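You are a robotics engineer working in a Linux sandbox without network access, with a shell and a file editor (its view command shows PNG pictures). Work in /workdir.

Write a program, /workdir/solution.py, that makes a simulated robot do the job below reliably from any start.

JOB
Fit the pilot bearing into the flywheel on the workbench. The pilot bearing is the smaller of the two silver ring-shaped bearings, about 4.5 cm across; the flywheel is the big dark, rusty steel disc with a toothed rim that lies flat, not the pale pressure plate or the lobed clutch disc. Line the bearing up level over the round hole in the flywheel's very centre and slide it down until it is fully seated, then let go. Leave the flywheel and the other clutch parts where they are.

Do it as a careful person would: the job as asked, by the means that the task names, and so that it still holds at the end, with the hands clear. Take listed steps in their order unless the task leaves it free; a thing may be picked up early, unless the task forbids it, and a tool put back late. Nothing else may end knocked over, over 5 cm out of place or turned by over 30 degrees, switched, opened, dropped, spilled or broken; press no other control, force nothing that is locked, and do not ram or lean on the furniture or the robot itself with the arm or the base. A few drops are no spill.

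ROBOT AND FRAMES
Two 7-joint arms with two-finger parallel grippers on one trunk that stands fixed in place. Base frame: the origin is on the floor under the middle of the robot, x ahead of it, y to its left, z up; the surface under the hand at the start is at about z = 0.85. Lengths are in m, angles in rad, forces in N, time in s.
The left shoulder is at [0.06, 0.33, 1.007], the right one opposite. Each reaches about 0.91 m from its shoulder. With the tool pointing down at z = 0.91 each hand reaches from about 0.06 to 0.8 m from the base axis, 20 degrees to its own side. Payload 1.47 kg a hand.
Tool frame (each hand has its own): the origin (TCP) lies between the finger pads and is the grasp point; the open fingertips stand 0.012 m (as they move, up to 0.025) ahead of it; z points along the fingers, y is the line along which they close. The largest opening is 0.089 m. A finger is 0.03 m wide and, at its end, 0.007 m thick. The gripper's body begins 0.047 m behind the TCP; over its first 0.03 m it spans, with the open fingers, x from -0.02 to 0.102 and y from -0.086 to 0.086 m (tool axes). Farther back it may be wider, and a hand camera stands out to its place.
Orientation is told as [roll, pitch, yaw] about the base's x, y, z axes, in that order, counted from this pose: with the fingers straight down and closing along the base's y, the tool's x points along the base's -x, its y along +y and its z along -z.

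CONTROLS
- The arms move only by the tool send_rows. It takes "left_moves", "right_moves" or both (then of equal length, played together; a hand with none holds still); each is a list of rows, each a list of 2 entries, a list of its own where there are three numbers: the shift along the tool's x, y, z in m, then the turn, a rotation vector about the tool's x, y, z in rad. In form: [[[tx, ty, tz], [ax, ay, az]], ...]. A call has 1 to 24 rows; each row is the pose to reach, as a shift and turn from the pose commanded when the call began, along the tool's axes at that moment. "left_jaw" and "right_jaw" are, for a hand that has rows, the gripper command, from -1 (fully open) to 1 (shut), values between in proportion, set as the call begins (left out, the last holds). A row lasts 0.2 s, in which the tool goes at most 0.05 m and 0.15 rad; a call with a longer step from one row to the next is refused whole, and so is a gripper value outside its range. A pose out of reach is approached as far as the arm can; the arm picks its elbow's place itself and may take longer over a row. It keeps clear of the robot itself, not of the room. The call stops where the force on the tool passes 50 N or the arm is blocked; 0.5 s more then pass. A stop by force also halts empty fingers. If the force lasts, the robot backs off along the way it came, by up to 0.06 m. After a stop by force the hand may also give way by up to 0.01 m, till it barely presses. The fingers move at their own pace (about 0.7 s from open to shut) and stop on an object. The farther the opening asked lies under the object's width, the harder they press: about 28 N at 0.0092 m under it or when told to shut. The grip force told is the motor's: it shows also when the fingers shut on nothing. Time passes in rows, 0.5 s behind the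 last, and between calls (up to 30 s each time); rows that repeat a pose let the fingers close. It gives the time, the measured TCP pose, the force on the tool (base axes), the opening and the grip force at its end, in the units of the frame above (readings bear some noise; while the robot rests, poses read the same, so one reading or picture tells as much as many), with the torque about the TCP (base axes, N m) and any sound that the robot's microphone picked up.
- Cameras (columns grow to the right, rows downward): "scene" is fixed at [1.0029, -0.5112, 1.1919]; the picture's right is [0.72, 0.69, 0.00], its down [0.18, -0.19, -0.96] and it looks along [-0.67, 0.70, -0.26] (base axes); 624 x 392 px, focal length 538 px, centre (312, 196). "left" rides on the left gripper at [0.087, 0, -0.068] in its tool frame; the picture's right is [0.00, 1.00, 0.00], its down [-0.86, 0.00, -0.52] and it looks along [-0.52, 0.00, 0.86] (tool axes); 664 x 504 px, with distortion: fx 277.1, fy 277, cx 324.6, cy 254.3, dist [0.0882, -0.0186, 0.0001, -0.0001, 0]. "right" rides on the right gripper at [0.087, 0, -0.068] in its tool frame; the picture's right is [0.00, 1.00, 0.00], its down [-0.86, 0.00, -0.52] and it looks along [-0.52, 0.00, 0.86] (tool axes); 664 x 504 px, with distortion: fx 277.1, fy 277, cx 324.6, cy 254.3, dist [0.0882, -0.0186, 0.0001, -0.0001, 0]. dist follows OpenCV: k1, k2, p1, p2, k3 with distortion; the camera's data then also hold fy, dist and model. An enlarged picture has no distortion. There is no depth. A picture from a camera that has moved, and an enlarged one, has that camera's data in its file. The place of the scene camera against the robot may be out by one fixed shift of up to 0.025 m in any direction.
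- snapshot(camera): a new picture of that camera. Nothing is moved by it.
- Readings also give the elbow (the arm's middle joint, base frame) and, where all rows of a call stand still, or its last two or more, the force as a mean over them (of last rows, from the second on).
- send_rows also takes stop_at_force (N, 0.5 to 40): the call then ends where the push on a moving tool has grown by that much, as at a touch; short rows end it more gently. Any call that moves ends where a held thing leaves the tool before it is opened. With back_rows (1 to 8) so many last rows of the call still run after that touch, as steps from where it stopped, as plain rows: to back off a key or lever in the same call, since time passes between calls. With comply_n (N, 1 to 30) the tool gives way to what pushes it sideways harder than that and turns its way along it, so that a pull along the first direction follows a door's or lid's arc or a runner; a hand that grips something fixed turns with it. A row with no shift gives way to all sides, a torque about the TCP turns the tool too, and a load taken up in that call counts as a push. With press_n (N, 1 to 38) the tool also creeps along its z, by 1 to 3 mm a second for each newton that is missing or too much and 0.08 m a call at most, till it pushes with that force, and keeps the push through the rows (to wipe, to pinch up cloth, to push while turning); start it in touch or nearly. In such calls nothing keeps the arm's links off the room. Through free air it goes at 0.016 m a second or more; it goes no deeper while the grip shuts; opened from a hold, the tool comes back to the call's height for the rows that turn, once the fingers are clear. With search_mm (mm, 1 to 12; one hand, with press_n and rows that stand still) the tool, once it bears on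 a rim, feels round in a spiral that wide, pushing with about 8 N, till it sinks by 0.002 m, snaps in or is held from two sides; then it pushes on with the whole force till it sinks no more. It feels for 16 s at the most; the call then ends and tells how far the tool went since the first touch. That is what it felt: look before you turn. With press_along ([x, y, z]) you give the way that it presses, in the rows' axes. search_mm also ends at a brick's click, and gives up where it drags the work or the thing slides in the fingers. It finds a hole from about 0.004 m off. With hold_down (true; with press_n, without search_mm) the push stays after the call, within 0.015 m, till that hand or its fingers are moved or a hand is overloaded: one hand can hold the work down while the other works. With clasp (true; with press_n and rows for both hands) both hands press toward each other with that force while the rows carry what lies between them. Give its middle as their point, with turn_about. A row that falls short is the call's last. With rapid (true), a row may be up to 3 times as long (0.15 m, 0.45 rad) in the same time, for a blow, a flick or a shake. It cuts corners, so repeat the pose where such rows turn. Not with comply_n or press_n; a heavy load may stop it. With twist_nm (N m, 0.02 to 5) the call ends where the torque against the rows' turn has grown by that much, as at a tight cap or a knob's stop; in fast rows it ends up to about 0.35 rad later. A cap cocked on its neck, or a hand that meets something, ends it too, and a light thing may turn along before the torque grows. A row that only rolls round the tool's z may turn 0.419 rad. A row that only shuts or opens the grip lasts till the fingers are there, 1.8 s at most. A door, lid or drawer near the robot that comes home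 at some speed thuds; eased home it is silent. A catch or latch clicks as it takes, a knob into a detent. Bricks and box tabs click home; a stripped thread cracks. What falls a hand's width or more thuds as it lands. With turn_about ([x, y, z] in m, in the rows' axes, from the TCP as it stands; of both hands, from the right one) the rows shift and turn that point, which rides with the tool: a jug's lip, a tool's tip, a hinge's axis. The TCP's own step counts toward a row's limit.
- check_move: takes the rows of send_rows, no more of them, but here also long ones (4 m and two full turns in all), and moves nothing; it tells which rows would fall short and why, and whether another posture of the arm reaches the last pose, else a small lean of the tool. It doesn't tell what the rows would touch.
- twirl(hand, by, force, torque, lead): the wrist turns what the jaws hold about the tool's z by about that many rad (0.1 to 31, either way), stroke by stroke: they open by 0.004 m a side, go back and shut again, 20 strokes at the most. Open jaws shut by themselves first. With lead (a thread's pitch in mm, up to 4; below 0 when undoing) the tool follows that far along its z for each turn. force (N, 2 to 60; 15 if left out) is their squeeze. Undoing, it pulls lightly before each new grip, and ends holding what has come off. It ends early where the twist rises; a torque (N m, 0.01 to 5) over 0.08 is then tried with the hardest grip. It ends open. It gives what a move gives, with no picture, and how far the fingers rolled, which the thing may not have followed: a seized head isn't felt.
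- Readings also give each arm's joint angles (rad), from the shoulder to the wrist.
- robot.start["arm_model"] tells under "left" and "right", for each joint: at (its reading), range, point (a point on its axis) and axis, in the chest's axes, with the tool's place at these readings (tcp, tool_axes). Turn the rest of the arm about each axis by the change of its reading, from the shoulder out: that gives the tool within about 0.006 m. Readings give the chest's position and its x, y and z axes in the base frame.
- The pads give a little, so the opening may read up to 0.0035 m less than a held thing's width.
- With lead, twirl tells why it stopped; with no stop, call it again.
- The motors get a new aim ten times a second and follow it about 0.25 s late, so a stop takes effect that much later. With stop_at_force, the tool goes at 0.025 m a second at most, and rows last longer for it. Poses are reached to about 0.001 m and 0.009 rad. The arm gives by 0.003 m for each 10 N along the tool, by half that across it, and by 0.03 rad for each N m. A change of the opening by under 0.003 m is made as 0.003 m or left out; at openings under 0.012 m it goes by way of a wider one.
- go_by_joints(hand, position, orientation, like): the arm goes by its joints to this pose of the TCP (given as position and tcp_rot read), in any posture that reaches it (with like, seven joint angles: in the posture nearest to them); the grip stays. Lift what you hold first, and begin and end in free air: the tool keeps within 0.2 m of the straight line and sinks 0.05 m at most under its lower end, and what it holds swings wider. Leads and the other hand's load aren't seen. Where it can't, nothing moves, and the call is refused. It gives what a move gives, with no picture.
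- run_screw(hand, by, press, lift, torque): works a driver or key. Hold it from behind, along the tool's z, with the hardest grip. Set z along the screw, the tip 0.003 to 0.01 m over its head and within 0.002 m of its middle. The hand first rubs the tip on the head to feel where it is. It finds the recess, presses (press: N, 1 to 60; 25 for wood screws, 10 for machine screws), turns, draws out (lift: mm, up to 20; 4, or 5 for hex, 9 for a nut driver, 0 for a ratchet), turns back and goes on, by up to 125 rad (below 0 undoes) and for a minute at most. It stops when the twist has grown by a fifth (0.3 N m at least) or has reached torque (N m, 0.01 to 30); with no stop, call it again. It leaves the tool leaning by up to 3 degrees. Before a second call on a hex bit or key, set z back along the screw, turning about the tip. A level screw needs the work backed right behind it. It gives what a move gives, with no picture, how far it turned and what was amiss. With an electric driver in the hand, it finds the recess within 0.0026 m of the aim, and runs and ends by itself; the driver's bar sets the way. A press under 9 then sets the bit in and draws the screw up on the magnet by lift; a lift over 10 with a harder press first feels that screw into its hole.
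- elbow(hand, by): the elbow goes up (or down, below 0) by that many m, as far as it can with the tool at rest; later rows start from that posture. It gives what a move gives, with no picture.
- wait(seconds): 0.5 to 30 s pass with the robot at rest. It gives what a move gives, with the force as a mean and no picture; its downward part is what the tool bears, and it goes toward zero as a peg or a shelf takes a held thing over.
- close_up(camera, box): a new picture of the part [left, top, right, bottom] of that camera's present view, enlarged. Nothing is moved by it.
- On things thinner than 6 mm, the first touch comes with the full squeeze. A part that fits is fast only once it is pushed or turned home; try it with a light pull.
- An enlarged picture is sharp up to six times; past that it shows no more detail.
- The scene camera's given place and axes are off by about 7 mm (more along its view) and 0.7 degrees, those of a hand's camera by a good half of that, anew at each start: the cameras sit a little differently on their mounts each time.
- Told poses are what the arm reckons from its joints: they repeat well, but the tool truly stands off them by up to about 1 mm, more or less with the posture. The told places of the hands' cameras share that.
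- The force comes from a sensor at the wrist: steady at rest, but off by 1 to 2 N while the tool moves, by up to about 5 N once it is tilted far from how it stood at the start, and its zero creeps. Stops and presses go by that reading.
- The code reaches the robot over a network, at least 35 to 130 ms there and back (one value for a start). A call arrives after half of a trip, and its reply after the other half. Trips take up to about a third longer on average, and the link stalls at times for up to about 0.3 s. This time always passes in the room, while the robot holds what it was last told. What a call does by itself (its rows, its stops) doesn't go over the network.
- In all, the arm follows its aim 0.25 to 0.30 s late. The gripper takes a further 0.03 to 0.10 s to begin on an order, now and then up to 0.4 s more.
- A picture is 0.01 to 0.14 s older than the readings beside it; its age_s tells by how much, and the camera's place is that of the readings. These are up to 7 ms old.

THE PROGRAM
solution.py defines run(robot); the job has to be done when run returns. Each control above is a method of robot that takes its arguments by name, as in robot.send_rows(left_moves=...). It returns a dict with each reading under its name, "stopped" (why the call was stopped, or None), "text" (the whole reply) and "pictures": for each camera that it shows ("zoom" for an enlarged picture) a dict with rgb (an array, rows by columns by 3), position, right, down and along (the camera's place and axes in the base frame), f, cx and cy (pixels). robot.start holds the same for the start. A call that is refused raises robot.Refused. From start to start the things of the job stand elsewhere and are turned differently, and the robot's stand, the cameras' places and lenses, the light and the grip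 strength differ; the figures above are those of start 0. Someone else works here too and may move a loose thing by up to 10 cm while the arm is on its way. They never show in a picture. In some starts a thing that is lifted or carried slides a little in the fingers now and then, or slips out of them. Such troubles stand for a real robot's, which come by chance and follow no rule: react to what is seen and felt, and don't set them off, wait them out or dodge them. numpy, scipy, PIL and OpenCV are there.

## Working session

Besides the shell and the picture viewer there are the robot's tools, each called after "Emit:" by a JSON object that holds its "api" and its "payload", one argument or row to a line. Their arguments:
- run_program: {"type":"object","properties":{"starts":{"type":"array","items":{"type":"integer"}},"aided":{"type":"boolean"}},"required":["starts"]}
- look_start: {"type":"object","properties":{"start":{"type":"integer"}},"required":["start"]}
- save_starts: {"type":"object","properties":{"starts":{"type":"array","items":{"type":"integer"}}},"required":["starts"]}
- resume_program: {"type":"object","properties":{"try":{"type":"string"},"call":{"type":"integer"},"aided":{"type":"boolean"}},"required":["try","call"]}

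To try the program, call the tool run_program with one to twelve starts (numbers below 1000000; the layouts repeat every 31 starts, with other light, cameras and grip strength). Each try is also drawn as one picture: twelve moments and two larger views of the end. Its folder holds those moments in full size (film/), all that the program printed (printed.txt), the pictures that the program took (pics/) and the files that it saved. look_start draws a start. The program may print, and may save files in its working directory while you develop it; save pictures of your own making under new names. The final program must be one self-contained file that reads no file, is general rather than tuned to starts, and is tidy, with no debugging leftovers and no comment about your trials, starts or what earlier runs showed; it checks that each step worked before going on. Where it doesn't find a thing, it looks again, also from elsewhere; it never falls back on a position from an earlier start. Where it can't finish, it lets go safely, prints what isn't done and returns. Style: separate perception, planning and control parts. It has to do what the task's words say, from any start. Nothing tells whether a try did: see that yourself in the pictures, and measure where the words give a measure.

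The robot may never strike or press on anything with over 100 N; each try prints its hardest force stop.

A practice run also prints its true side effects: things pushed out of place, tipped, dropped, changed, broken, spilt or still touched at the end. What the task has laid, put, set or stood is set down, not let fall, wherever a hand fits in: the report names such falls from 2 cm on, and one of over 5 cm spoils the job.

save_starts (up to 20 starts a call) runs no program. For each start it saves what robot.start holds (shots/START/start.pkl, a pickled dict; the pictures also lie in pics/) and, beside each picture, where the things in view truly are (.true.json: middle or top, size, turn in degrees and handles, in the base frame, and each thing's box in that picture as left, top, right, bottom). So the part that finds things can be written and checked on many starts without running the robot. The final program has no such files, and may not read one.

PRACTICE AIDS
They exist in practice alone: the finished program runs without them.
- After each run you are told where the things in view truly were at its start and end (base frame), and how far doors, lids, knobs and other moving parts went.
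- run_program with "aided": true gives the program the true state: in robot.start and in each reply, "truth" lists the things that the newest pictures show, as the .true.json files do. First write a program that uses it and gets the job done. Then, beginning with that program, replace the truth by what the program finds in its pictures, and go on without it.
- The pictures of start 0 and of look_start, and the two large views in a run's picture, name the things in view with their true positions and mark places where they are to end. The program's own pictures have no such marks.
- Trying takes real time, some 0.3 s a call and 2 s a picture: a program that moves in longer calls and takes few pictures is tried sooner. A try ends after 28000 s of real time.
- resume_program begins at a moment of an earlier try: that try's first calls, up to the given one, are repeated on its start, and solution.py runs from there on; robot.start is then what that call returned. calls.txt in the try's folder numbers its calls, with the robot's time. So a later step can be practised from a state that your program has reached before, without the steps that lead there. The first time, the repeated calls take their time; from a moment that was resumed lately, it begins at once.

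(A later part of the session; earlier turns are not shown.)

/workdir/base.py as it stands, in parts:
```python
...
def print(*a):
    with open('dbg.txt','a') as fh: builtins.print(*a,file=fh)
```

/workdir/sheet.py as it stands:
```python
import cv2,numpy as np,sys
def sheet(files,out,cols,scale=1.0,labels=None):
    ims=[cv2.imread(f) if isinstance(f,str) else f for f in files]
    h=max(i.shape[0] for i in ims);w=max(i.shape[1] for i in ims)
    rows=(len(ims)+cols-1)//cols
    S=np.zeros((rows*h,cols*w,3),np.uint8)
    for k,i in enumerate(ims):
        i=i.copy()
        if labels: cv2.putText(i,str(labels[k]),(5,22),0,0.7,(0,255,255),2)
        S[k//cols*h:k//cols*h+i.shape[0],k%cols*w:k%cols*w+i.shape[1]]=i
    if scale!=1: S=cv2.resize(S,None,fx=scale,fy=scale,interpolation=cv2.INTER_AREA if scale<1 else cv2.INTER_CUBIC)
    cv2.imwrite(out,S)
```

```bash
cd /workdir; for d in $(ls -d runs/010*); do echo $d; grep -E "truth|^down|^search" $d/dbg.txt | cut -c1-90 | sed 's/   truth//'; done
```

```text
runs/010_start18
 [0.389, -0.218, 0.855] tilt 0 rel [  1.6  -0.4 -10.3] op 0.06
 [0.389, -0.218, 0.855] tilt 0 rel [ 2.9  0.  -0.1] op 0.0435
 [0.389, -0.217, 0.916] tilt 1 rel [ 2.3 -0.6  0.3] op 0.0435
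 [0.691, 0.028, 0.919] tilt 0 rel [ 2.6 -0.2  0.2] op 0.0435
 [0.741, 0.005, 0.883] tilt 0 rel [2.6 0.4 0.4] op 0.0435
down [0.7389 0.0055 0.8759] [0.1, -0.2, 0.2]
 [0.741, 0.004, 0.876] tilt 0 rel [ 2.5 -0.5  0.1] op 0.0435
 [0.741, 0.004, 0.863] tilt 0 rel [ 56.4   0.2 -56.7] op 0.0556
runs/010_start23
 [0.56, -0.11, 0.855] tilt 0 rel [  2.3  -0.2 -10.5] op 0.06
 [0.56, -0.111, 0.856] tilt 0 rel [ 3.9 -0.5  0.7] op 0.0437
 [0.563, -0.107, 0.855] tilt 0 rel [  3.2   3.7 -60.4] op 0.0
 [0.563, -0.107, 0.855] tilt 0 rel [ -48.5 -216.6  -65.1] op 0.0
runs/010_start25
 [0.361, 0.058, 0.855] tilt 0 rel [ 56.3  15.9 -10.6] op 0.06
 [0.361, 0.058, 0.855] tilt 0 rel [  2.7   0.1 -11.2] op 0.06
 [0.361, 0.058, 0.855] tilt 0 rel [ 2.9 -0.5 -0.9] op 0.0435
 [0.361, 0.058, 0.915] tilt 0 rel [ 2.9 -0.1 -0.3] op 0.0435
 [0.643, 0.076, 0.918] tilt 2 rel [ 2.8  0.4 -1.9] op 0.0432
 [0.69, 0.054, 0.88] tilt 4 rel [ 3.  -0.2 -2.3] op 0.0432
down [0.6875 0.0554 0.882 ] [-0.1, -0.4, 0.9]
 [0.69, 0.054, 0.88] tilt 4 rel [ 2.9 -0.3 -2. ] op 0.0432
search [0.6882 0.0547 0.8762] 4.199999999999996 [0.1, -0.4, 1.3] stopped in row 3 (left ha
 [0.691, 0.054, 0.874] tilt 7 rel [ 2.8  0.5 -2.2] op 0.0432
 [0.69, 0.054, 0.863] tilt 0 rel [ 55.1  -0.  -56.7] op 0.0563
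runs/010_start29
 [0.344, -0.088, 0.855] tilt 0 rel [  2.6   0.7 -10.6] op 0.06
 [0.344, -0.088, 0.856] tilt 0 rel [2.9 0.7 1.4] op 0.0432
 [0.345, -0.088, 0.916] tilt 1 rel [3.1 1.1 1.3] op 0.0432
 [0.559, -0.018, 0.855] tilt 0 rel [-23.6 -36.2 -62.9] op 0.0
runs/010_start4
 [0.548, 0.003, 0.855] tilt 0 rel [  2.5   0.4 -10.6] op 0.06
 [0.548, 0.003, 0.855] tilt 0 rel [ 3.8  0.3 -0. ] op 0.0435
 [0.548, 0.003, 0.916] tilt 0 rel [3.7 0.2 1.2] op 0.0435
 [0.743, 0.072, 0.921] tilt 0 rel [3.7 0.7 0.7] op 0.0435
 [0.792, 0.054, 0.88] tilt 3 rel [ 4.   0.7 -2.3] op 0.0432
down [0.7876 0.0547 0.876 ] [0.3, 0.1, 0.2]
 [0.791, 0.054, 0.874] tilt 3 rel [ 3.5  0.5 -2. ] op 0.0432
 [0.79, 0.054, 0.863] tilt 0 rel [ 54.9  -1.  -57.3] op 0.0564
runs/010_start5
 [0.426, 0.003, 0.855] tilt 0 rel [  1.7   0.1 -10.7] op 0.06
 [0.426, 0.003, 0.856] tilt 0 rel [ 3.1 -0.2  1.3] op 0.044
 [0.427, 0.002, 0.916] tilt 0 rel [ 3.3 -0.9  1.2] op 0.044
 [0.742, -0.066, 0.921] tilt 0 rel [ 2.6 -1.   1.6] op 0.044
 [0.791, -0.047, 0.882] tilt 2 rel [ 3.1 -0.8  1.4] op 0.044
down [ 0.7882 -0.0475  0.8803] [-0.3, 0.0, 0.5]
 [0.791, -0.047, 0.881] tilt 2 rel [ 2.7 -0.6  0.7] op 0.044
search [ 0.7869 -0.0465  0.8755] 9.100000000000001 [0.3, 0.6, 1.4] stopped in row 3 (right
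 [0.79, -0.046, 0.877] tilt 1 rel [ 3.1 -0.8  1.5] op 0.044
 [0.79, -0.046, 0.863] tilt 0 rel [ 55.5   0.9 -57.2] op 0.056
runs/010_start6
 [0.388, 0.258, 0.855] tilt 0 rel [  1.9  -0.  -11.2] op 0.06
 [0.388, 0.258, 0.856] tilt 0 rel [ 3.  -0.2  0.1] op 0.044
 [0.388, 0.258, 0.915] tilt 1 rel [ 3.7  0.  -0.7] op 0.044
 [0.692, 0.074, 0.92] tilt 1 rel [ 3.1  0.6 -0.1] op 0.044
 [0.741, 0.055, 0.882] tilt 0 rel [3.3 0.9 0.1] op 0.044
down [0.7379 0.0552 0.8814] [1.0, 0.4, 0.4]
 [0.741, 0.055, 0.881] tilt 0 rel [ 2.9  1.  -0.4] op 0.044
search [0.7377 0.0553 0.8762] 3.1000000000000014 [0.5, 0.0, 0.8] stopped in row 3 (left ha
 [0.741, 0.055, 0.876] tilt 1 rel [ 3.1  0.9 -0.2] op 0.044
 [0.74, 0.054, 0.863] tilt 0 rel [ 54.5  -0.4 -57.5] op 0.056
runs/010_start9
 [0.399, -0.021, 0.855] tilt 0 rel [  1.9   0.2 -10.4] op 0.06
 [0.399, -0.021, 0.856] tilt 0 rel [3.3 0.3 0.6] op 0.044
 [0.399, -0.022, 0.916] tilt 0 rel [ 2.9 -0.6  0.8] op 0.044
 [0.644, -0.069, 0.919] tilt 0 rel [ 3.1 -1.1 -0. ] op 0.044
 [0.692, -0.047, 0.883] tilt 1 rel [ 3.2 -1.2  0.1] op 0.0436
down [ 0.6886 -0.0475  0.8809] [0.1, 0.4, 0.9]
 [0.692, -0.047, 0.881] tilt 1 rel [ 3.3 -0.9  0.1] op 0.0436
search [ 0.687  -0.0468  0.8761] 7.300000000000001 [0.5, 0.7, 1.2] stopped in row 3 (right
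 [0.69, -0.046, 0.876] tilt 14 rel [ 3.1 -0.5 -0.1] op 0.0432
 [0.691, -0.046, 0.863] tilt 0 rel [ 56.1  -0.2 -57.3] op 0.0556
```

```bash
cd /workdir; cat > ds.py <<'E'
import pickle,glob,numpy as np,cv2
def load(pattern='runs/0[01][08]_*/log.pkl'):
    out=[]
    for f in sorted(glob.glob(pattern)):
        for e in pickle.load(open(f,'rb')):
            tag,r=e[0],e[1]
            pic=list(r['pictures'].values())[0]
            T={t['name']:t for t in r.get('truth',[])}
            out.append(dict(run=f.split('/')[1],tag=tag,pic=pic,T=T,rd=e[2] if len(e)>2 else None))
    return out
def project(pic,P):
    d=np.asarray(P)-pic['position'];z=d@pic['along'];x=d@pic['right']/z;y=d@pic['down']/z
    if 'dist' in pic:
        k1,k2,p1,p2,k3=pic['dist'];r2=x*x+y*y;g=1+r2*(k1+r2*(k2+r2*k3))
        x,y=x*g+2*p1*x*y+p2*(r2+2*x*x),y*g+p1*(r2+2*y*y)+2*p2*x*y
    return np.stack([pic['cx']+pic['f']*x,pic['cy']+pic.get('fy',pic['f'])*y],-1)
def rect(pic,c,half,res):
    a=np.arange(-half,half+1e-9,res);X,Y=np.meshgrid(a,a)
    uv=project(pic,np.stack([c[0]-Y,c[1]-X,X*0+c[2]],-1)).astype(np.float32)
    return cv2.remap(pic['rgb'],uv[...,0],uv[...,1],cv2.INTER_LINEAR)
E
python3 - <<'E'
from ds import *
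from sheet import sheet
D=load()
ims=[]
for d in D:
    if d['tag'] in('overbore','hover') and d['run'][4:] in('start1','start2','start4','start9'):
        f=d['T']["flywheel's centre bore"]['top']
        ims.append(rect(d['pic'],[f[0],f[1],0.885],0.08,0.00033)[...,::-1])
sheet(ims[0::2]+ims[1::2],'v/a.png',4)
E
```

```text
(no output)
```

View /workdir/v/a.png

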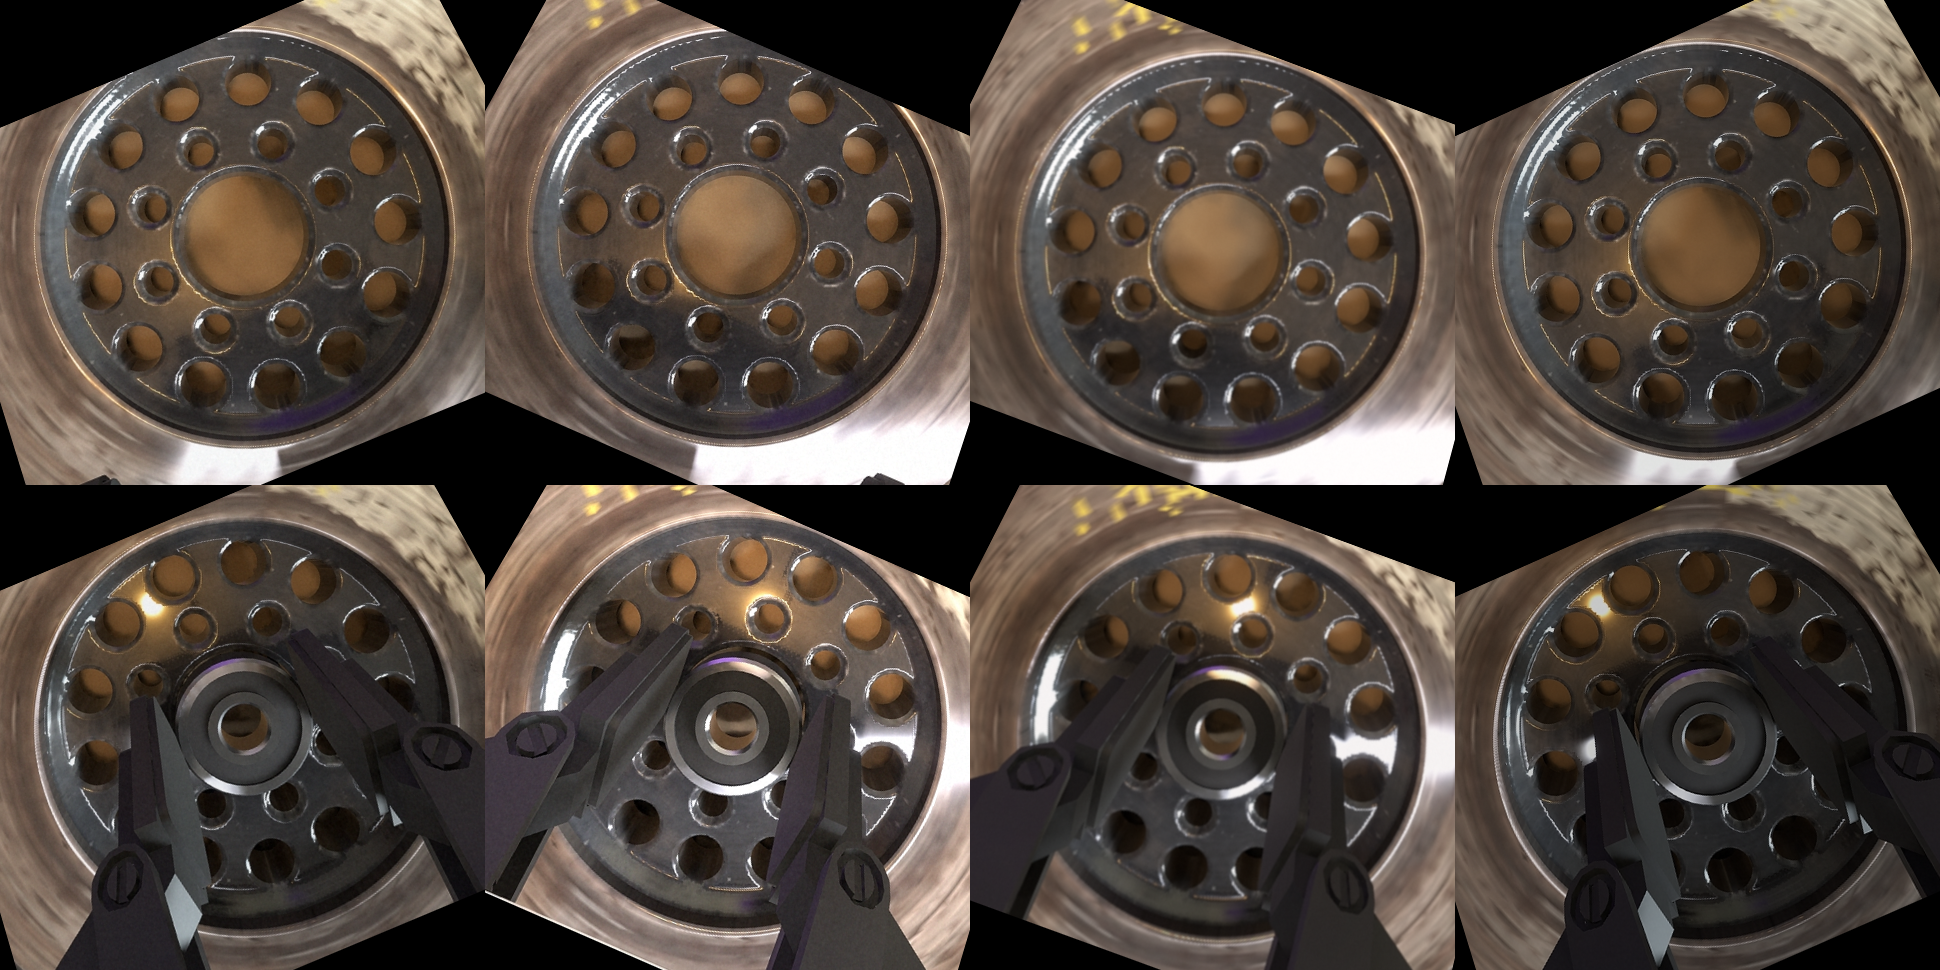

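```bash
cd /workdir; cat > geo.py <<'E'
from ds import *
from scipy.ndimage import map_coordinates,gaussian_filter1d
from scipy.optimize import least_squares
def polar(pic,c,radii,n=180,img=None):
    a=np.arange(n)*2*np.pi/n
    P=np.stack([c[0]+np.outer(np.cos(a),radii),c[1]+np.outer(np.sin(a),radii),np.full((n,len(radii)),c[2])],-1)
    uv=project(pic,P).astype(np.float32)
    return cv2.remap(pic['rgb'] if img is None else img,uv[...,0],uv[...,1],cv2.INTER_LINEAR,borderValue=np.nan),a
def circ(pic,c,r,sign,ws):
    g=np.log(pic['rgb'].astype(np.float32).mean(2)+20);c=np.array(c,float)
    for w in ws:
        rad=r+np.linspace(-w,w,61);p,a=polar(pic,c,rad,img=g)
        d=sign*gaussian_filter1d(p,max(1,0.0002/(rad[1]-rad[0])),axis=1,order=1);ok=np.isfinite(d).all(1)
        rr=rad[np.argmax(np.nan_to_num(d),1)][ok];A=np.stack([np.cos(a),np.sin(a),a*0+1],1)[ok]
        s=least_squares(lambda x:A@x-rr,[0,0,np.median(rr)],loss='cauchy',f_scale=max(w/8,1e-4),x_scale=1e-3,gtol=None,xtol=1e-10).x
        c[:2]+=s[:2];r=s[2]
    return c,r,np.median(np.abs(A@s-rr))
if __name__=='__main__':
    from sheet import sheet
    D=load();ims=[];ims2=[]
    for d in D:
        if d['tag']=='overbore':
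            f=d['T']["flywheel's centre bore"]['top']
            c,r,e=circ(d['pic'],[f[0],f[1],0.885],0.067,1,[0.007,0.003,0.001,0.0006])
            c2,r2,e2=circ(d['pic'],[f[0],f[1],0.858],0.0225,-1,[0.006,0.002,0.001,0.0006])
            print(d['run'],np.round(1e3*(c-f),1)[:2],round(r*1e3,2),round(e*1e3,2),'| floor',np.round(1e3*(c2-c),1)[:2],round(r2*1e3,2),round(e2*1e3,2),np.round(1e3*(d['pic']['position']-c),1))
            if len(ims)<3: ims.append(cv2.resize(polar(d['pic'],c,np.arange(0.014,0.076,0.0001),360)[0][...,::-1],None,fx=1,fy=1))
        if d['tag']=='grip':
            b=d['T']['pilot bearing']['centre']
            c,r,e=circ(d['pic'],[b[0],b[1],0.861],0.0183,1,[0.003,0.003,0.001,0.0006])
            c2,r2,e2=circ(d['pic'],c,0.0113,-1,[0.002,0.001,0.0006])
            print('   B',np.round(1e3*(c-b),1)[:2],round(r*1e3,2),round(e*1e3,2),np.round(1e3*(c2-c),1)[:2],round(r2*1e3,2),round(e2*1e3,2))
            if e2<1e-4 and len(ims2)<3: ims2.append(polar(d['pic'],c2,np.arange(0.004,0.025,0.000035),360)[0][...,::-1])
    ims2=[cv2.convertScaleAbs(i,alpha=1.5) for i in ims2]
    sheet(ims+ims2,'v/a.png',3)
E
python3 geo.py
```

```text
008_start1 [ 2.1 -0.6] 67.5 0.02 | floor [-0.6  2.8] 25.85 0.24 [  2.1   2.  157.1]
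   B [ 0.2 -0.3] 18.48 0.04 [-0. -0.] 11.78 0.04
008_start2 [ 2.5 -3. ] 67.38 0.02 | floor [-0.9  2.7] 25.77 0.2 [  0.5   1.3 156.4]
   B [ 1.8 -1.7] 18.5 0.02 [-0.  0.] 11.78 0.02
010_start18 [1.4 2.1] 70.72 0.02 | floor [-0.  0.] 24.02 0.02 [  3.7  -3.  156.1]
   B [-2.3  1.2] 18.42 0.23 [-0.8 -0.5] 10.97 0.31
010_start23 [0.4 0.3] 66.14 0.04 | floor [ 2.2 -0.1] 24.83 0.23 [  3.8  -0.7 156.7]
   B [0.  0.6] 17.86 0.04 [-0.  0.] 11.44 0.02
010_start25 [ 0.3 -3.2] 68.12 0.04 | floor [-0.6  2.9] 26.11 0.2 [  2.4   1.9 156.8]
   B [-1.8 -2.3] 18.53 0.03 [-0.1  0.1] 11.87 0.02
010_start29 [ 3.4 -2.1] 63.92 0.04 | floor [-1.7  2.2] 24.64 0.27 [ -0.    1.1 156.8]
   B [1.9 3.7] 17.41 0.24 [ 0.6 -0.7] 11.27 0.29
010_start4 [-4.  -2.5] 65.77 0.04 | floor [2.1 0.4] 24.53 0.22 [  7.7   0.8 155.9]
   B [-3.1 -1.5] 17.9 0.02 [-0.  0.] 11.47 0.02
010_start5 [-1.4  0.6] 64.63 0.02 | floor [1.9 0.4] 24.14 0.22 [  4.8   0.3 156.9]
   B [1.1 1.8] 18.63 0.19 [-1.  -1.1] 11.06 0.03
010_start6 [-1.   1.1] 61.1 0.28 | floor [0.1 2.9] 24.43 0.22 [  5.2  -1.  156.6]
   B [-0.1  0.6] 16.63 0.23 [-0.3  1. ] 11.91 0.29
010_start9 [-1.9 -1.4] 67.35 0.02 | floor [1.8 0.6] 24.86 0.25 [  5.4   3.6 157.2]
   B [-0.3 -2.5] 19.77 0.18 [-1.2 -1. ] 11.68 0.02
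```

View /workdir/v/a.png

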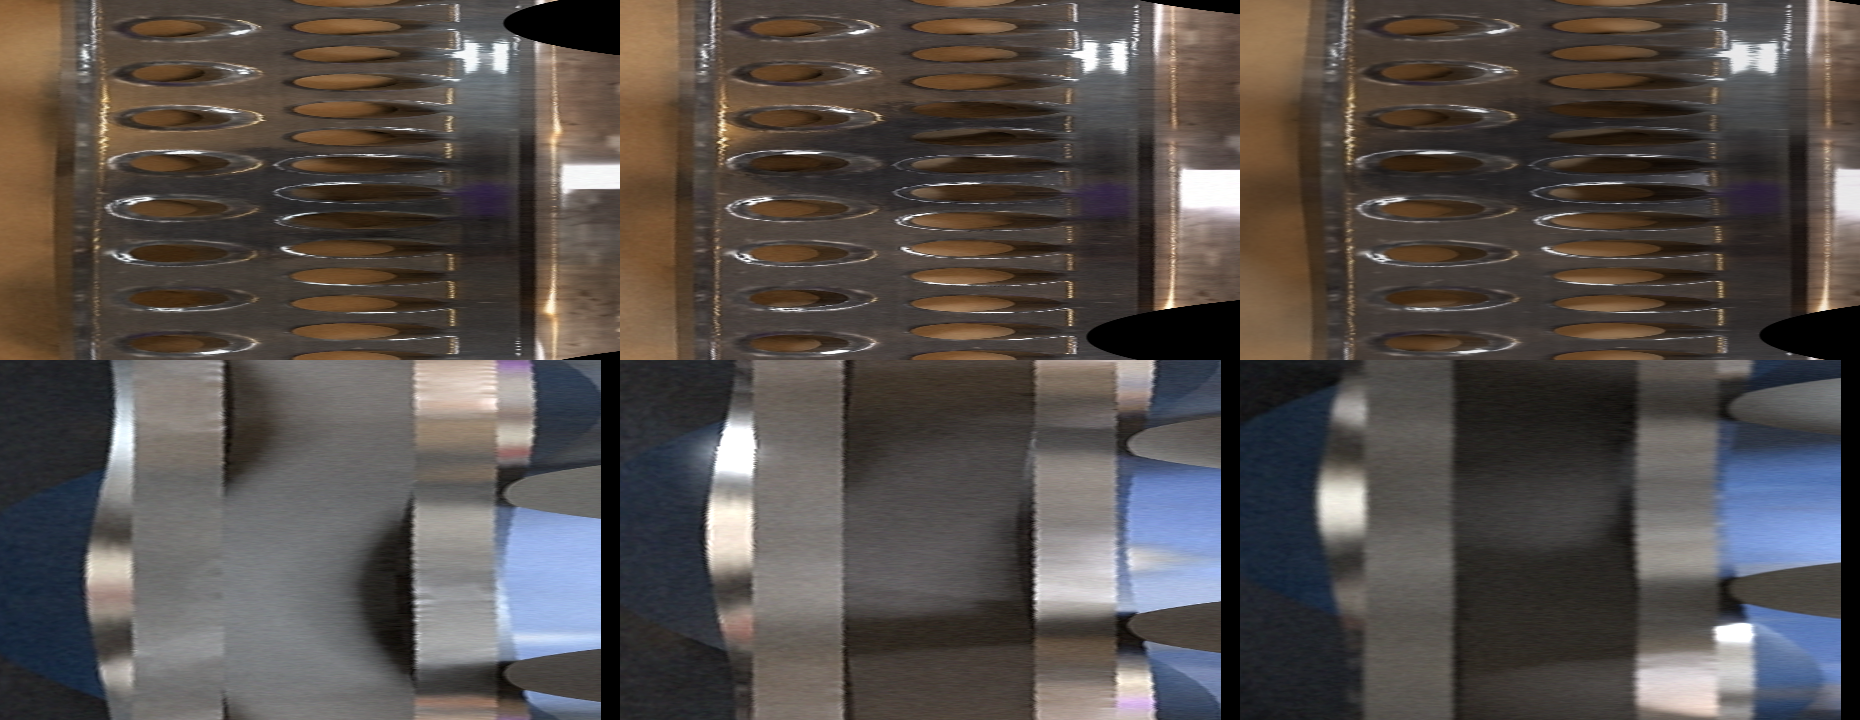

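```bash
mkdir -p /workdir/src; cd /workdir; cat > src/00_head.py <<'E'
"""Fit the pilot bearing into the centre bore of the flywheel.

One hand does the job. It leans outward, with its camera on the far side: so it reaches the
flywheel, and the camera looks almost straight down. The fingers take the bearing by the upper
part of its wall, lead the lower part into the bore, let it slide home and press it onto its seat.

The parts of this file: dimensions, perception, planning, control, and the job itself.
Lengths are in m, angles in rad, forces in N; places are in the base frame unless said otherwise.
"""
from dataclasses import dataclass

import cv2
import numpy as np
from scipy.ndimage import gaussian_filter1d
from scipy.optimize import least_squares
from scipy.spatial.transform import Rotation

# --------------------------------------------------------------------------------------------
# Dimensions
# --------------------------------------------------------------------------------------------

UP = np.array([0.0, 0.0, 1.0])
BENCH_Z = 0.85  # roughly; the true heights are seen and felt

# A round part is known by its circular edges: (radius, height over the part's reference plane,
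# +1 if it gets brighter outward, -1 if darker, 0 if either).
BEARING_RADIUS = 0.022
BEARING_HEIGHT = 0.011
BEARING_EDGES = (  # both borders of the inner and of the outer race, on the top face
    (0.00847, 0.0, 0),
    (0.01154, 0.0, -1),
    (0.01810, 0.0, 1),
    (0.02096, 0.0, 0),
)

FLYWHEEL_RADIUS = 0.137
RECESS_RADIUS = 0.0666  # the lip between the rusty face and the sunken hub: the reference plane
HUB_DEPTH = 0.0095  # the hub's top, under that lip
BORE_DEPTH = 0.0165  # the bearing's seat, under the hub's top
BORE_RADIUS = 0.0225
HOLE_RING_RADIUS = 0.049  # the hub's outer ring of holes
HOLE_COUNT = 13
RECESS_EDGES = ((RECESS_RADIUS, 0.0, 1),)


def unit(vector):
    return vector / np.linalg.norm(vector)


def horizontal(heading):
    return np.array([np.cos(heading), np.sin(heading), 0.0])


def heading_of(vector):
    return float(np.arctan2(vector[1], vector[0]))


def flat_distance(a, b):
    return float(np.hypot(a[0] - b[0], a[1] - b[1]))


def plane_axes(normal):
    first = unit(np.cross([0.0, 1.0, 0.0], normal))
    return first, np.cross(normal, first)


E
cat > src/10_perception.py <<'E'
# --------------------------------------------------------------------------------------------
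# Perception
# --------------------------------------------------------------------------------------------


@dataclass
class Disc:
    """The pose of a round part: the middle and the normal of its reference plane."""

    centre: np.ndarray
    normal: np.ndarray
    support: float = 0.0  # the share of its edges that the picture shows where they should be

    @property
    def tilt(self):
        return float(np.arccos(np.clip(self.normal[2], -1.0, 1.0)))


class View:
    """A picture with its camera; `shift` corrects the camera's told place."""

    def __init__(self, picture, shift=0.0):
        self.position = np.asarray(picture["position"], float) + shift
        self.axes = np.array([picture["right"], picture["down"], picture["along"]], float)
        self.focal = np.array([picture["f"], picture.get("fy", picture["f"])], float)
        self.middle = np.array([picture["cx"], picture["cy"]], float)
        self.distortion = picture.get("dist")
        self.image = np.log(np.asarray(picture["rgb"], np.float32) + 20.0)
        self.size = np.array(self.image.shape[1::-1])

    def project(self, points):
        local = (np.asarray(points) - self.position) @ self.axes.T
        depth = np.maximum(local[..., 2], 1e-3)
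        x, y = local[..., 0] / depth, local[..., 1] / depth
        if self.distortion is not None:
            k1, k2, p1, p2, k3 = self.distortion
            r2 = np.minimum(x * x + y * y, 2.5)
            gain = 1 + r2 * (k1 + r2 * (k2 + r2 * k3))
            x, y = (x * gain + 2 * p1 * x * y + p2 * (r2 + 2 * x * x),
                    y * gain + 2 * p2 * x * y + p1 * (r2 + 2 * y * y))
        return np.stack([x, y], -1) * self.focal + self.middle

    def pixel_size(self, point):
        return float(np.linalg.norm(point - self.position) / self.focal[0])

    def sample(self, points, blur=0.6):
        """Log colour at a 2-D array of points; NaN outside the picture."""
        pixels = self.project(points).astype(np.float32)
        image = cv2.GaussianBlur(self.image, (0, 0), blur)
        return cv2.remap(image, pixels[..., 0], pixels[..., 1], cv2.INTER_LINEAR,
                         borderValue=(np.nan,) * 3)

    def rectify(self, centre, normal, half, cell):
        """The plane's square of that half width, seen from straight above, and its points."""
        steps = np.arange(-round(half / cell), round(half / cell) + 1) * cell
        first, second = plane_axes(normal)
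        points = centre + steps[None, :, None] * first + steps[:, None, None] * second
        return self.sample(points, max(0.5, 0.5 * cell / self.pixel_size(centre))), points


def edge_directions(patch, floor):
    """Per cell, the edge's normal at double angle; near length 1 if steeper than `floor`."""
    gy, gx = np.gradient(patch, axis=(0, 1))
    field = np.stack([(gx * gx - gy * gy).mean(2), (2 * gx * gy).mean(2)], -1)
    strength = (gx * gx + gy * gy).mean(2)[..., None]
    return np.nan_to_num(field / (strength + floor ** 2)).astype(np.float32)


def ring_kernel(radii, width, cell):
    """What edge_directions gives for circles of these radii, each blurred to that width."""
    reach = int((max(radii) + 2 * width) / cell)
    y, x = np.mgrid[-reach:reach + 1, -reach:reach + 1] * cell
    distance, angle = np.hypot(x, y), np.arctan2(y, x)
    weight = sum(np.exp(-0.5 * ((distance - r) / width) ** 2) / r for r in radii)
    kernel = np.stack([weight * np.cos(2 * angle), weight * np.sin(2 * angle)], -1)
    return (kernel / weight.sum()).astype(np.float32)


def ring_scores(field, kernel):
    return sum(cv2.filter2D(field[..., k], -1, kernel[..., k], borderType=cv2.BORDER_CONSTANT)
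               for k in range(2))


def peaks(scores, points, count, spacing, least):
    """The places of the highest scores, best first, at least `spacing` apart."""
    scores = scores.copy()
    found = []
    while len(found) < count and scores.max() > least:
        place = points[np.unravel_index(np.argmax(scores), scores.shape)]
        found.append(place)
        scores[np.linalg.norm(points - place, axis=-1) < spacing] = -1.0
    return found


def trace_edges(view, disc, edges, window, count=120):
    """Searches across the model's circles; gives the rays to the edges met, and their circles."""
    first, second = plane_axes(disc.normal)
    angles = np.arange(count) * 2 * np.pi / count
    outward = np.outer(np.cos(angles), first) + np.outer(np.sin(angles), second)
    step = 0.5 * view.pixel_size(disc.centre)
    smooth = max(1.5, window / step / 8)
    inner = int(np.ceil(window / step))
    outer = inner + int(3 * smooth)
    offsets = np.arange(-outer, outer + 1) * step
    rays, circles, in_view = [], [], 0
    for radius, height, polarity in edges:
        middle = disc.centre + height * disc.normal
        profiles = view.sample(middle + outward[:, None] * (radius + offsets)[None, :, None])
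        slopes = gaussian_filter1d(profiles, smooth, axis=1, order=1) * smooth
        slopes = slopes[:, outer - inner:outer + inner + 1]
        strength = polarity * slopes.mean(2) if polarity else np.sqrt((slopes ** 2).mean(2))
        seen = np.isfinite(strength).all(1)
        in_view += seen.sum()
        strength = np.nan_to_num(strength)
        best = np.argmax(strength, 1)
        rows = np.flatnonzero(seen & (best > 0) & (best < 2 * inner) & (strength.max(1) > 0.012))
        left, top, right = (strength[rows, best[rows] + k] for k in (-1, 0, 1))
        fine = 0.5 * (left - right) / np.minimum(left - 2 * top + right, -1e-9)
        found = radius + (best[rows] + fine - inner) * step
        rays.append(middle + outward[rows] * found[:, None] - view.position)
        circles.append(np.tile([radius, height], (len(rows), 1)))
    return np.concatenate(rays), np.concatenate(circles), max(in_view, 0.6 * count * len(edges))


def fit_disc(view, start, edges, windows, level=False):
    """Fits a round part's pose to its edges, searched within ever narrower windows."""
    disc = start
    for window in windows:
        pixel = view.pixel_size(disc.centre)
        rays, circles, in_view = trace_edges(view, disc, edges, max(window, 2 * pixel))
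        if len(rays) < 30:
            return Disc(start.centre, start.normal)
        first, second = plane_axes(disc.normal)

        def pose(x, base=disc, first=first, second=second):
            normal = base.normal if level else unit(base.normal + x[3] * first + x[4] * second)
            return base.centre + 1e-3 * x[:3], normal

        def misses(x, rays=rays, circles=circles, pose=pose):
            centre, normal = pose(x)
            middles = centre - view.position + np.outer(circles[:, 1], normal)
            hits = rays * ((middles @ normal) / (rays @ normal))[:, None]
            return 1e3 * (np.linalg.norm(hits - middles, axis=1) - circles[:, 0])

        x = least_squares(misses, np.zeros(3 if level else 5), loss="cauchy", max_nfev=20,
                          f_scale=1e3 * max(window / 6, pixel / 3)).x
        agreeing = np.abs(misses(x)) < 1e3 * max(0.00012, 0.5 * pixel)
        disc = Disc(*pose(x), support=agreeing.sum() / in_view)
    return disc


def tilted_normals(about, most, step):
    """Normals round `about`, out to the angle `most`, some `step` apart."""
    first, second = plane_axes(about)
    normals = [about]
    for tilt in np.arange(step, most + 1e-6, step):
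        for angle in np.linspace(0, 2 * np.pi, round(2 * np.pi * np.sin(tilt) / step), False):
            aside = np.cos(angle) * first + np.sin(angle) * second
            normals.append(np.cos(tilt) * about + np.sin(tilt) * aside)
    return normals


def bearing_candidates(view, centre, half, count=4):
    """Places in a level square that look like concentric rings of the bearing's size."""
    cell = 0.001
    patch, points = view.rectify(centre, UP, half, cell)
    kernel = ring_kernel([0.0075, 0.0115, 0.018, 0.0215], 0.0015, cell)
    scores = ring_scores(edge_directions(patch, 0.04), kernel)
    return peaks(scores, points, count, 0.025, 0.15)


def measure_bearing(view, guess, reach=0.012, normal=UP, most_tilt=0.0):
    """The pose of the bearing's top face within `reach` of `guess`, or None if it isn't there."""
    cell = 0.0005
    kernel = ring_kernel([edge[0] for edge in BEARING_EDGES], 0.0005, cell)
    starts = []
    for lean in tilted_normals(normal, most_tilt, 0.19):
        for scale in np.arange(0.84, 1.161, 0.04):
            centre = view.position + scale * (guess - view.position)
            patch, points = view.rectify(centre, lean, reach + BEARING_RADIUS, cell)
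            scores = ring_scores(edge_directions(patch, 0.02), kernel)
            scores[np.linalg.norm(points - centre, axis=-1) > reach] = -1.0
            best = np.unravel_index(np.argmax(scores), scores.shape)
            starts.append((scores[best], Disc(points[best], lean)))
    starts.sort(key=lambda start: -start[0])
    windows = (0.0013, 0.0009, 0.0006, 0.0005)
    fits = [fit_disc(view, disc, BEARING_EDGES, windows) for _, disc in starts[:3]]
    best = max(fits, key=lambda disc: disc.support)
    if most_tilt > 0:
        # Circles look much the same when their normal is mirrored in the line of sight.
        sight = unit(view.position - best.centre)
        mirrored = Disc(best.centre, 2 * (best.normal @ sight) * sight - best.normal)
        best = max(best, fit_disc(view, mirrored, BEARING_EDGES, windows), key=lambda d: d.support)
    return best if best.support > MIN_BEARING_SUPPORT else None


def flywheel_candidates(view, centre, half, count=4):
    """Places in a level square that look like concentric rings of the flywheel's size."""
    cell = 0.002
    patch, points = view.rectify(centre, UP, half, cell)
    kernel = ring_kernel([BORE_RADIUS, RECESS_RADIUS, 0.108], 0.003, cell)
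    scores = ring_scores(edge_directions(patch, 0.05), kernel)
    return peaks(scores, points, count, 0.06, 0.12)


def has_hole_ring(view, disc):
    """Whether the hub's ring of holes shows: that tells the flywheel from the other discs."""
    angles = np.arange(256) * 2 * np.pi / 256
    outward = np.stack([np.cos(angles), np.sin(angles), 0 * angles], -1)
    radii = HOLE_RING_RADIUS + np.linspace(-0.004, 0.004, 5)
    ring = view.sample(disc.centre - HUB_DEPTH * UP + outward[:, None] * radii[None, :, None])
    if not np.isfinite(ring).all():
        return False
    power = (np.abs(np.fft.rfft(ring.mean(1), axis=0)) ** 2).sum(1)
    return 6 + int(np.argmax(power[6:40])) == HOLE_COUNT


def measure_flywheel(view, guess, reach=0.008):
    """The middle of the recess lip, which lies on the bore's axis, or None if it isn't there."""
    windows = [w for w in (0.008, 0.004, 0.002, 0.001, 0.0006) if w <= reach]
    disc = fit_disc(view, Disc(guess, UP), RECESS_EDGES, windows, level=True)
    return disc if disc.support > MIN_FLYWHEEL_SUPPORT else None


MIN_BEARING_SUPPORT = 0.5
MIN_FLYWHEEL_SUPPORT = 0.4
E
cat > t_per.py <<'E'
import time,sys,json
exec(open('src/00_head.py').read()+open('src/10_perception.py').read())
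from ds import load,pickle
MIN_BEARING_SUPPORT=0;MIN_FLYWHEEL_SUPPORT=0
if 'c' in sys.argv[1]:
  for s in range(31):
    st=pickle.load(open(f'shots/{s}/start.pkl','rb'));out=[]
    for c in ('left','right'):
        b=[t for t in json.load(open(f'shots/{s}/pics/000_{c}.true.json'))['things'] if t['name']=='pilot bearing'][0]['centre']
        v=View(st['pictures'][c]);cs=bearing_candidates(v,np.array([0.45,0,0.861]),0.45,6)
        d=[flat_distance(p,b) for p in cs];k=int(np.argmin(d)) if d else -1
        out.append((k,len(cs),round(1e3*d[k]) if d else None))
    print(s,out,end='; ')
D=load()
if 'f' in sys.argv[1]:
  for d in D:
    if d['tag']=='survey':
        v=View(d['pic']);f=np.array(d['T']["flywheel's centre bore"]['top'])
        o=[]
        for p in flywheel_candidates(v,np.array([0.7,0,0.884]),0.35):
            m=measure_flywheel(v,p);o.append((round(1e3*flat_distance(p,f)),m and round(float(m.support),2),m and has_hole_ring(v,m),m and round(float(m.centre[2]),3)))
        print(d['run'],o)
if 'b' in sys.argv[1]:
  for d in D:
    if d['tag'] in('pre','grip','lift','back','hover','down','search','after') and 'pilot bearing' in d['T']:
        v=View(d['pic']);T=d['T']['pilot bearing'];b=np.array(T['centre'])+[0,0,0.0055];t0=time.time()
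        m=measure_bearing(v,b);s=''
        if d['tag'] in('hover','down','search','after'):
            f=np.array(d['T']["flywheel's centre bore"]['top'])+[0,0,0.027];w=measure_flywheel(v,f);s=f"fly {np.round(1e3*(w.centre-f),1)} {w.support:.2f} rel {np.round(1e3*(m.centre-w.centre),2)}"
        print(d['run'][4:],d['tag'],*((np.round(1e3*(m.centre-b),1),f'{np.degrees(m.tilt):.1f}/{T["tilt"]} s={m.support:.2f}') if m else ('none',)),s)
  print(time.time()-t0)
E
python3 t_per.py cf
```

```text
0 [(0, 6, 11), (0, 6, 2)]; 1 [(0, 6, 9), (0, 6, 4)]; 2 [(0, 6, 6), (0, 6, 8)]; 3 [(0, 6, 5), (0, 6, 4)]; 4 [(0, 6, 4), (0, 6, 5)]; 5 [(0, 6, 4), (0, 6, 2)]; 6 [(0, 6, 5), (0, 6, 4)]; 7 [(0, 6, 6), (0, 6, 3)]; 8 [(0, 6, 0), (0, 6, 2)]; 9 [(0, 6, 4), (0, 6, 1)]; 10 [(0, 6, 1), (0, 6, 10)]; 11 [(0, 6, 5), (0, 6, 1)]; 12 [(0, 6, 8), (0, 6, 10)]; 13 [(0, 6, 1), (0, 6, 4)]; 14 [(0, 6, 3), (0, 6, 6)]; 15 [(0, 6, 7), (0, 6, 2)]; 16 [(0, 6, 5), (0, 6, 7)]; 17 [(0, 6, 3), (0, 6, 9)]; 18 [(0, 6, 9), (0, 6, 1)]; 19 [(0, 6, 7), (0, 6, 2)]; 20 [(0, 6, 4), (0, 6, 2)]; 21 [(0, 6, 8), (0, 6, 2)]; 22 [(0, 6, 0), (0, 6, 1)]; 23 [(0, 6, 7), (0, 6, 2)]; 24 [(0, 6, 3), (0, 6, 1)]; 25 [(0, 6, 6), (0, 6, 1)]; 26 [(0, 6, 5), (0, 6, 5)]; 27 [(0, 6, 7), (0, 6, 8)]; 28 [(0, 6, 4), (0, 6, 2)]; 29 [(0, 6, 9), (0, 6, 2)]; 30 [(0, 6, 1), (0, 6, 2)]; 008_start1 [(4, 1.0, False, 0.888), (197, 0.13, False, 0.888), (325, None, None, None), (240, 0.13, False, 0.886)]
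008_start2 [(4, 1.0, False, 0.888), (199, 0.17, False, 0.879), (214, 0.17, False, 0.885), (319, None, None, None)]
010_start18 [(2, 1.0, False, 0.894), (194, None, None, None), (60, 0.19, False, 0.904), (251, 0.29, False, 0.869)]
010_start23 [(1, 1.0, False, 0.885), (208, 0.12, False, 0.887), (323, None, None, None), (225, None, None, None)]
010_start25 [(4, 0.92, False, 0.889), (208, 0.15, False, 0.874), (240, 0.16, False, 0.873), (319, None, None, None)]
010_start29 [(1, 0.99, False, 0.88), (194, 0.18, False, 0.883), (202, 0.24, False, 0.895), (291, 0.11, False, 0.892)]
010_start4 [(8, 1.0, True, 0.881), (244, None, None, None), (196, None, None, None), (262, 0.2, False, 0.875)]
010_start5 [(5, 0.99, True, 0.881), (207, 0.12, False, 0.874), (215, 0.18, False, 0.891), (331, None, None, None)]
010_start6 [(7, 1.0, False, 0.882), (203, 0.12, False, 0.884), (325, None, None, None), (172, 0.22, False, 0.884)]
010_start9 [(1, 0.97, True, 0.887), (274, None, None, None), (188, 0.13, False, 0.885), (232, 0.33, False, 0.9)]
```

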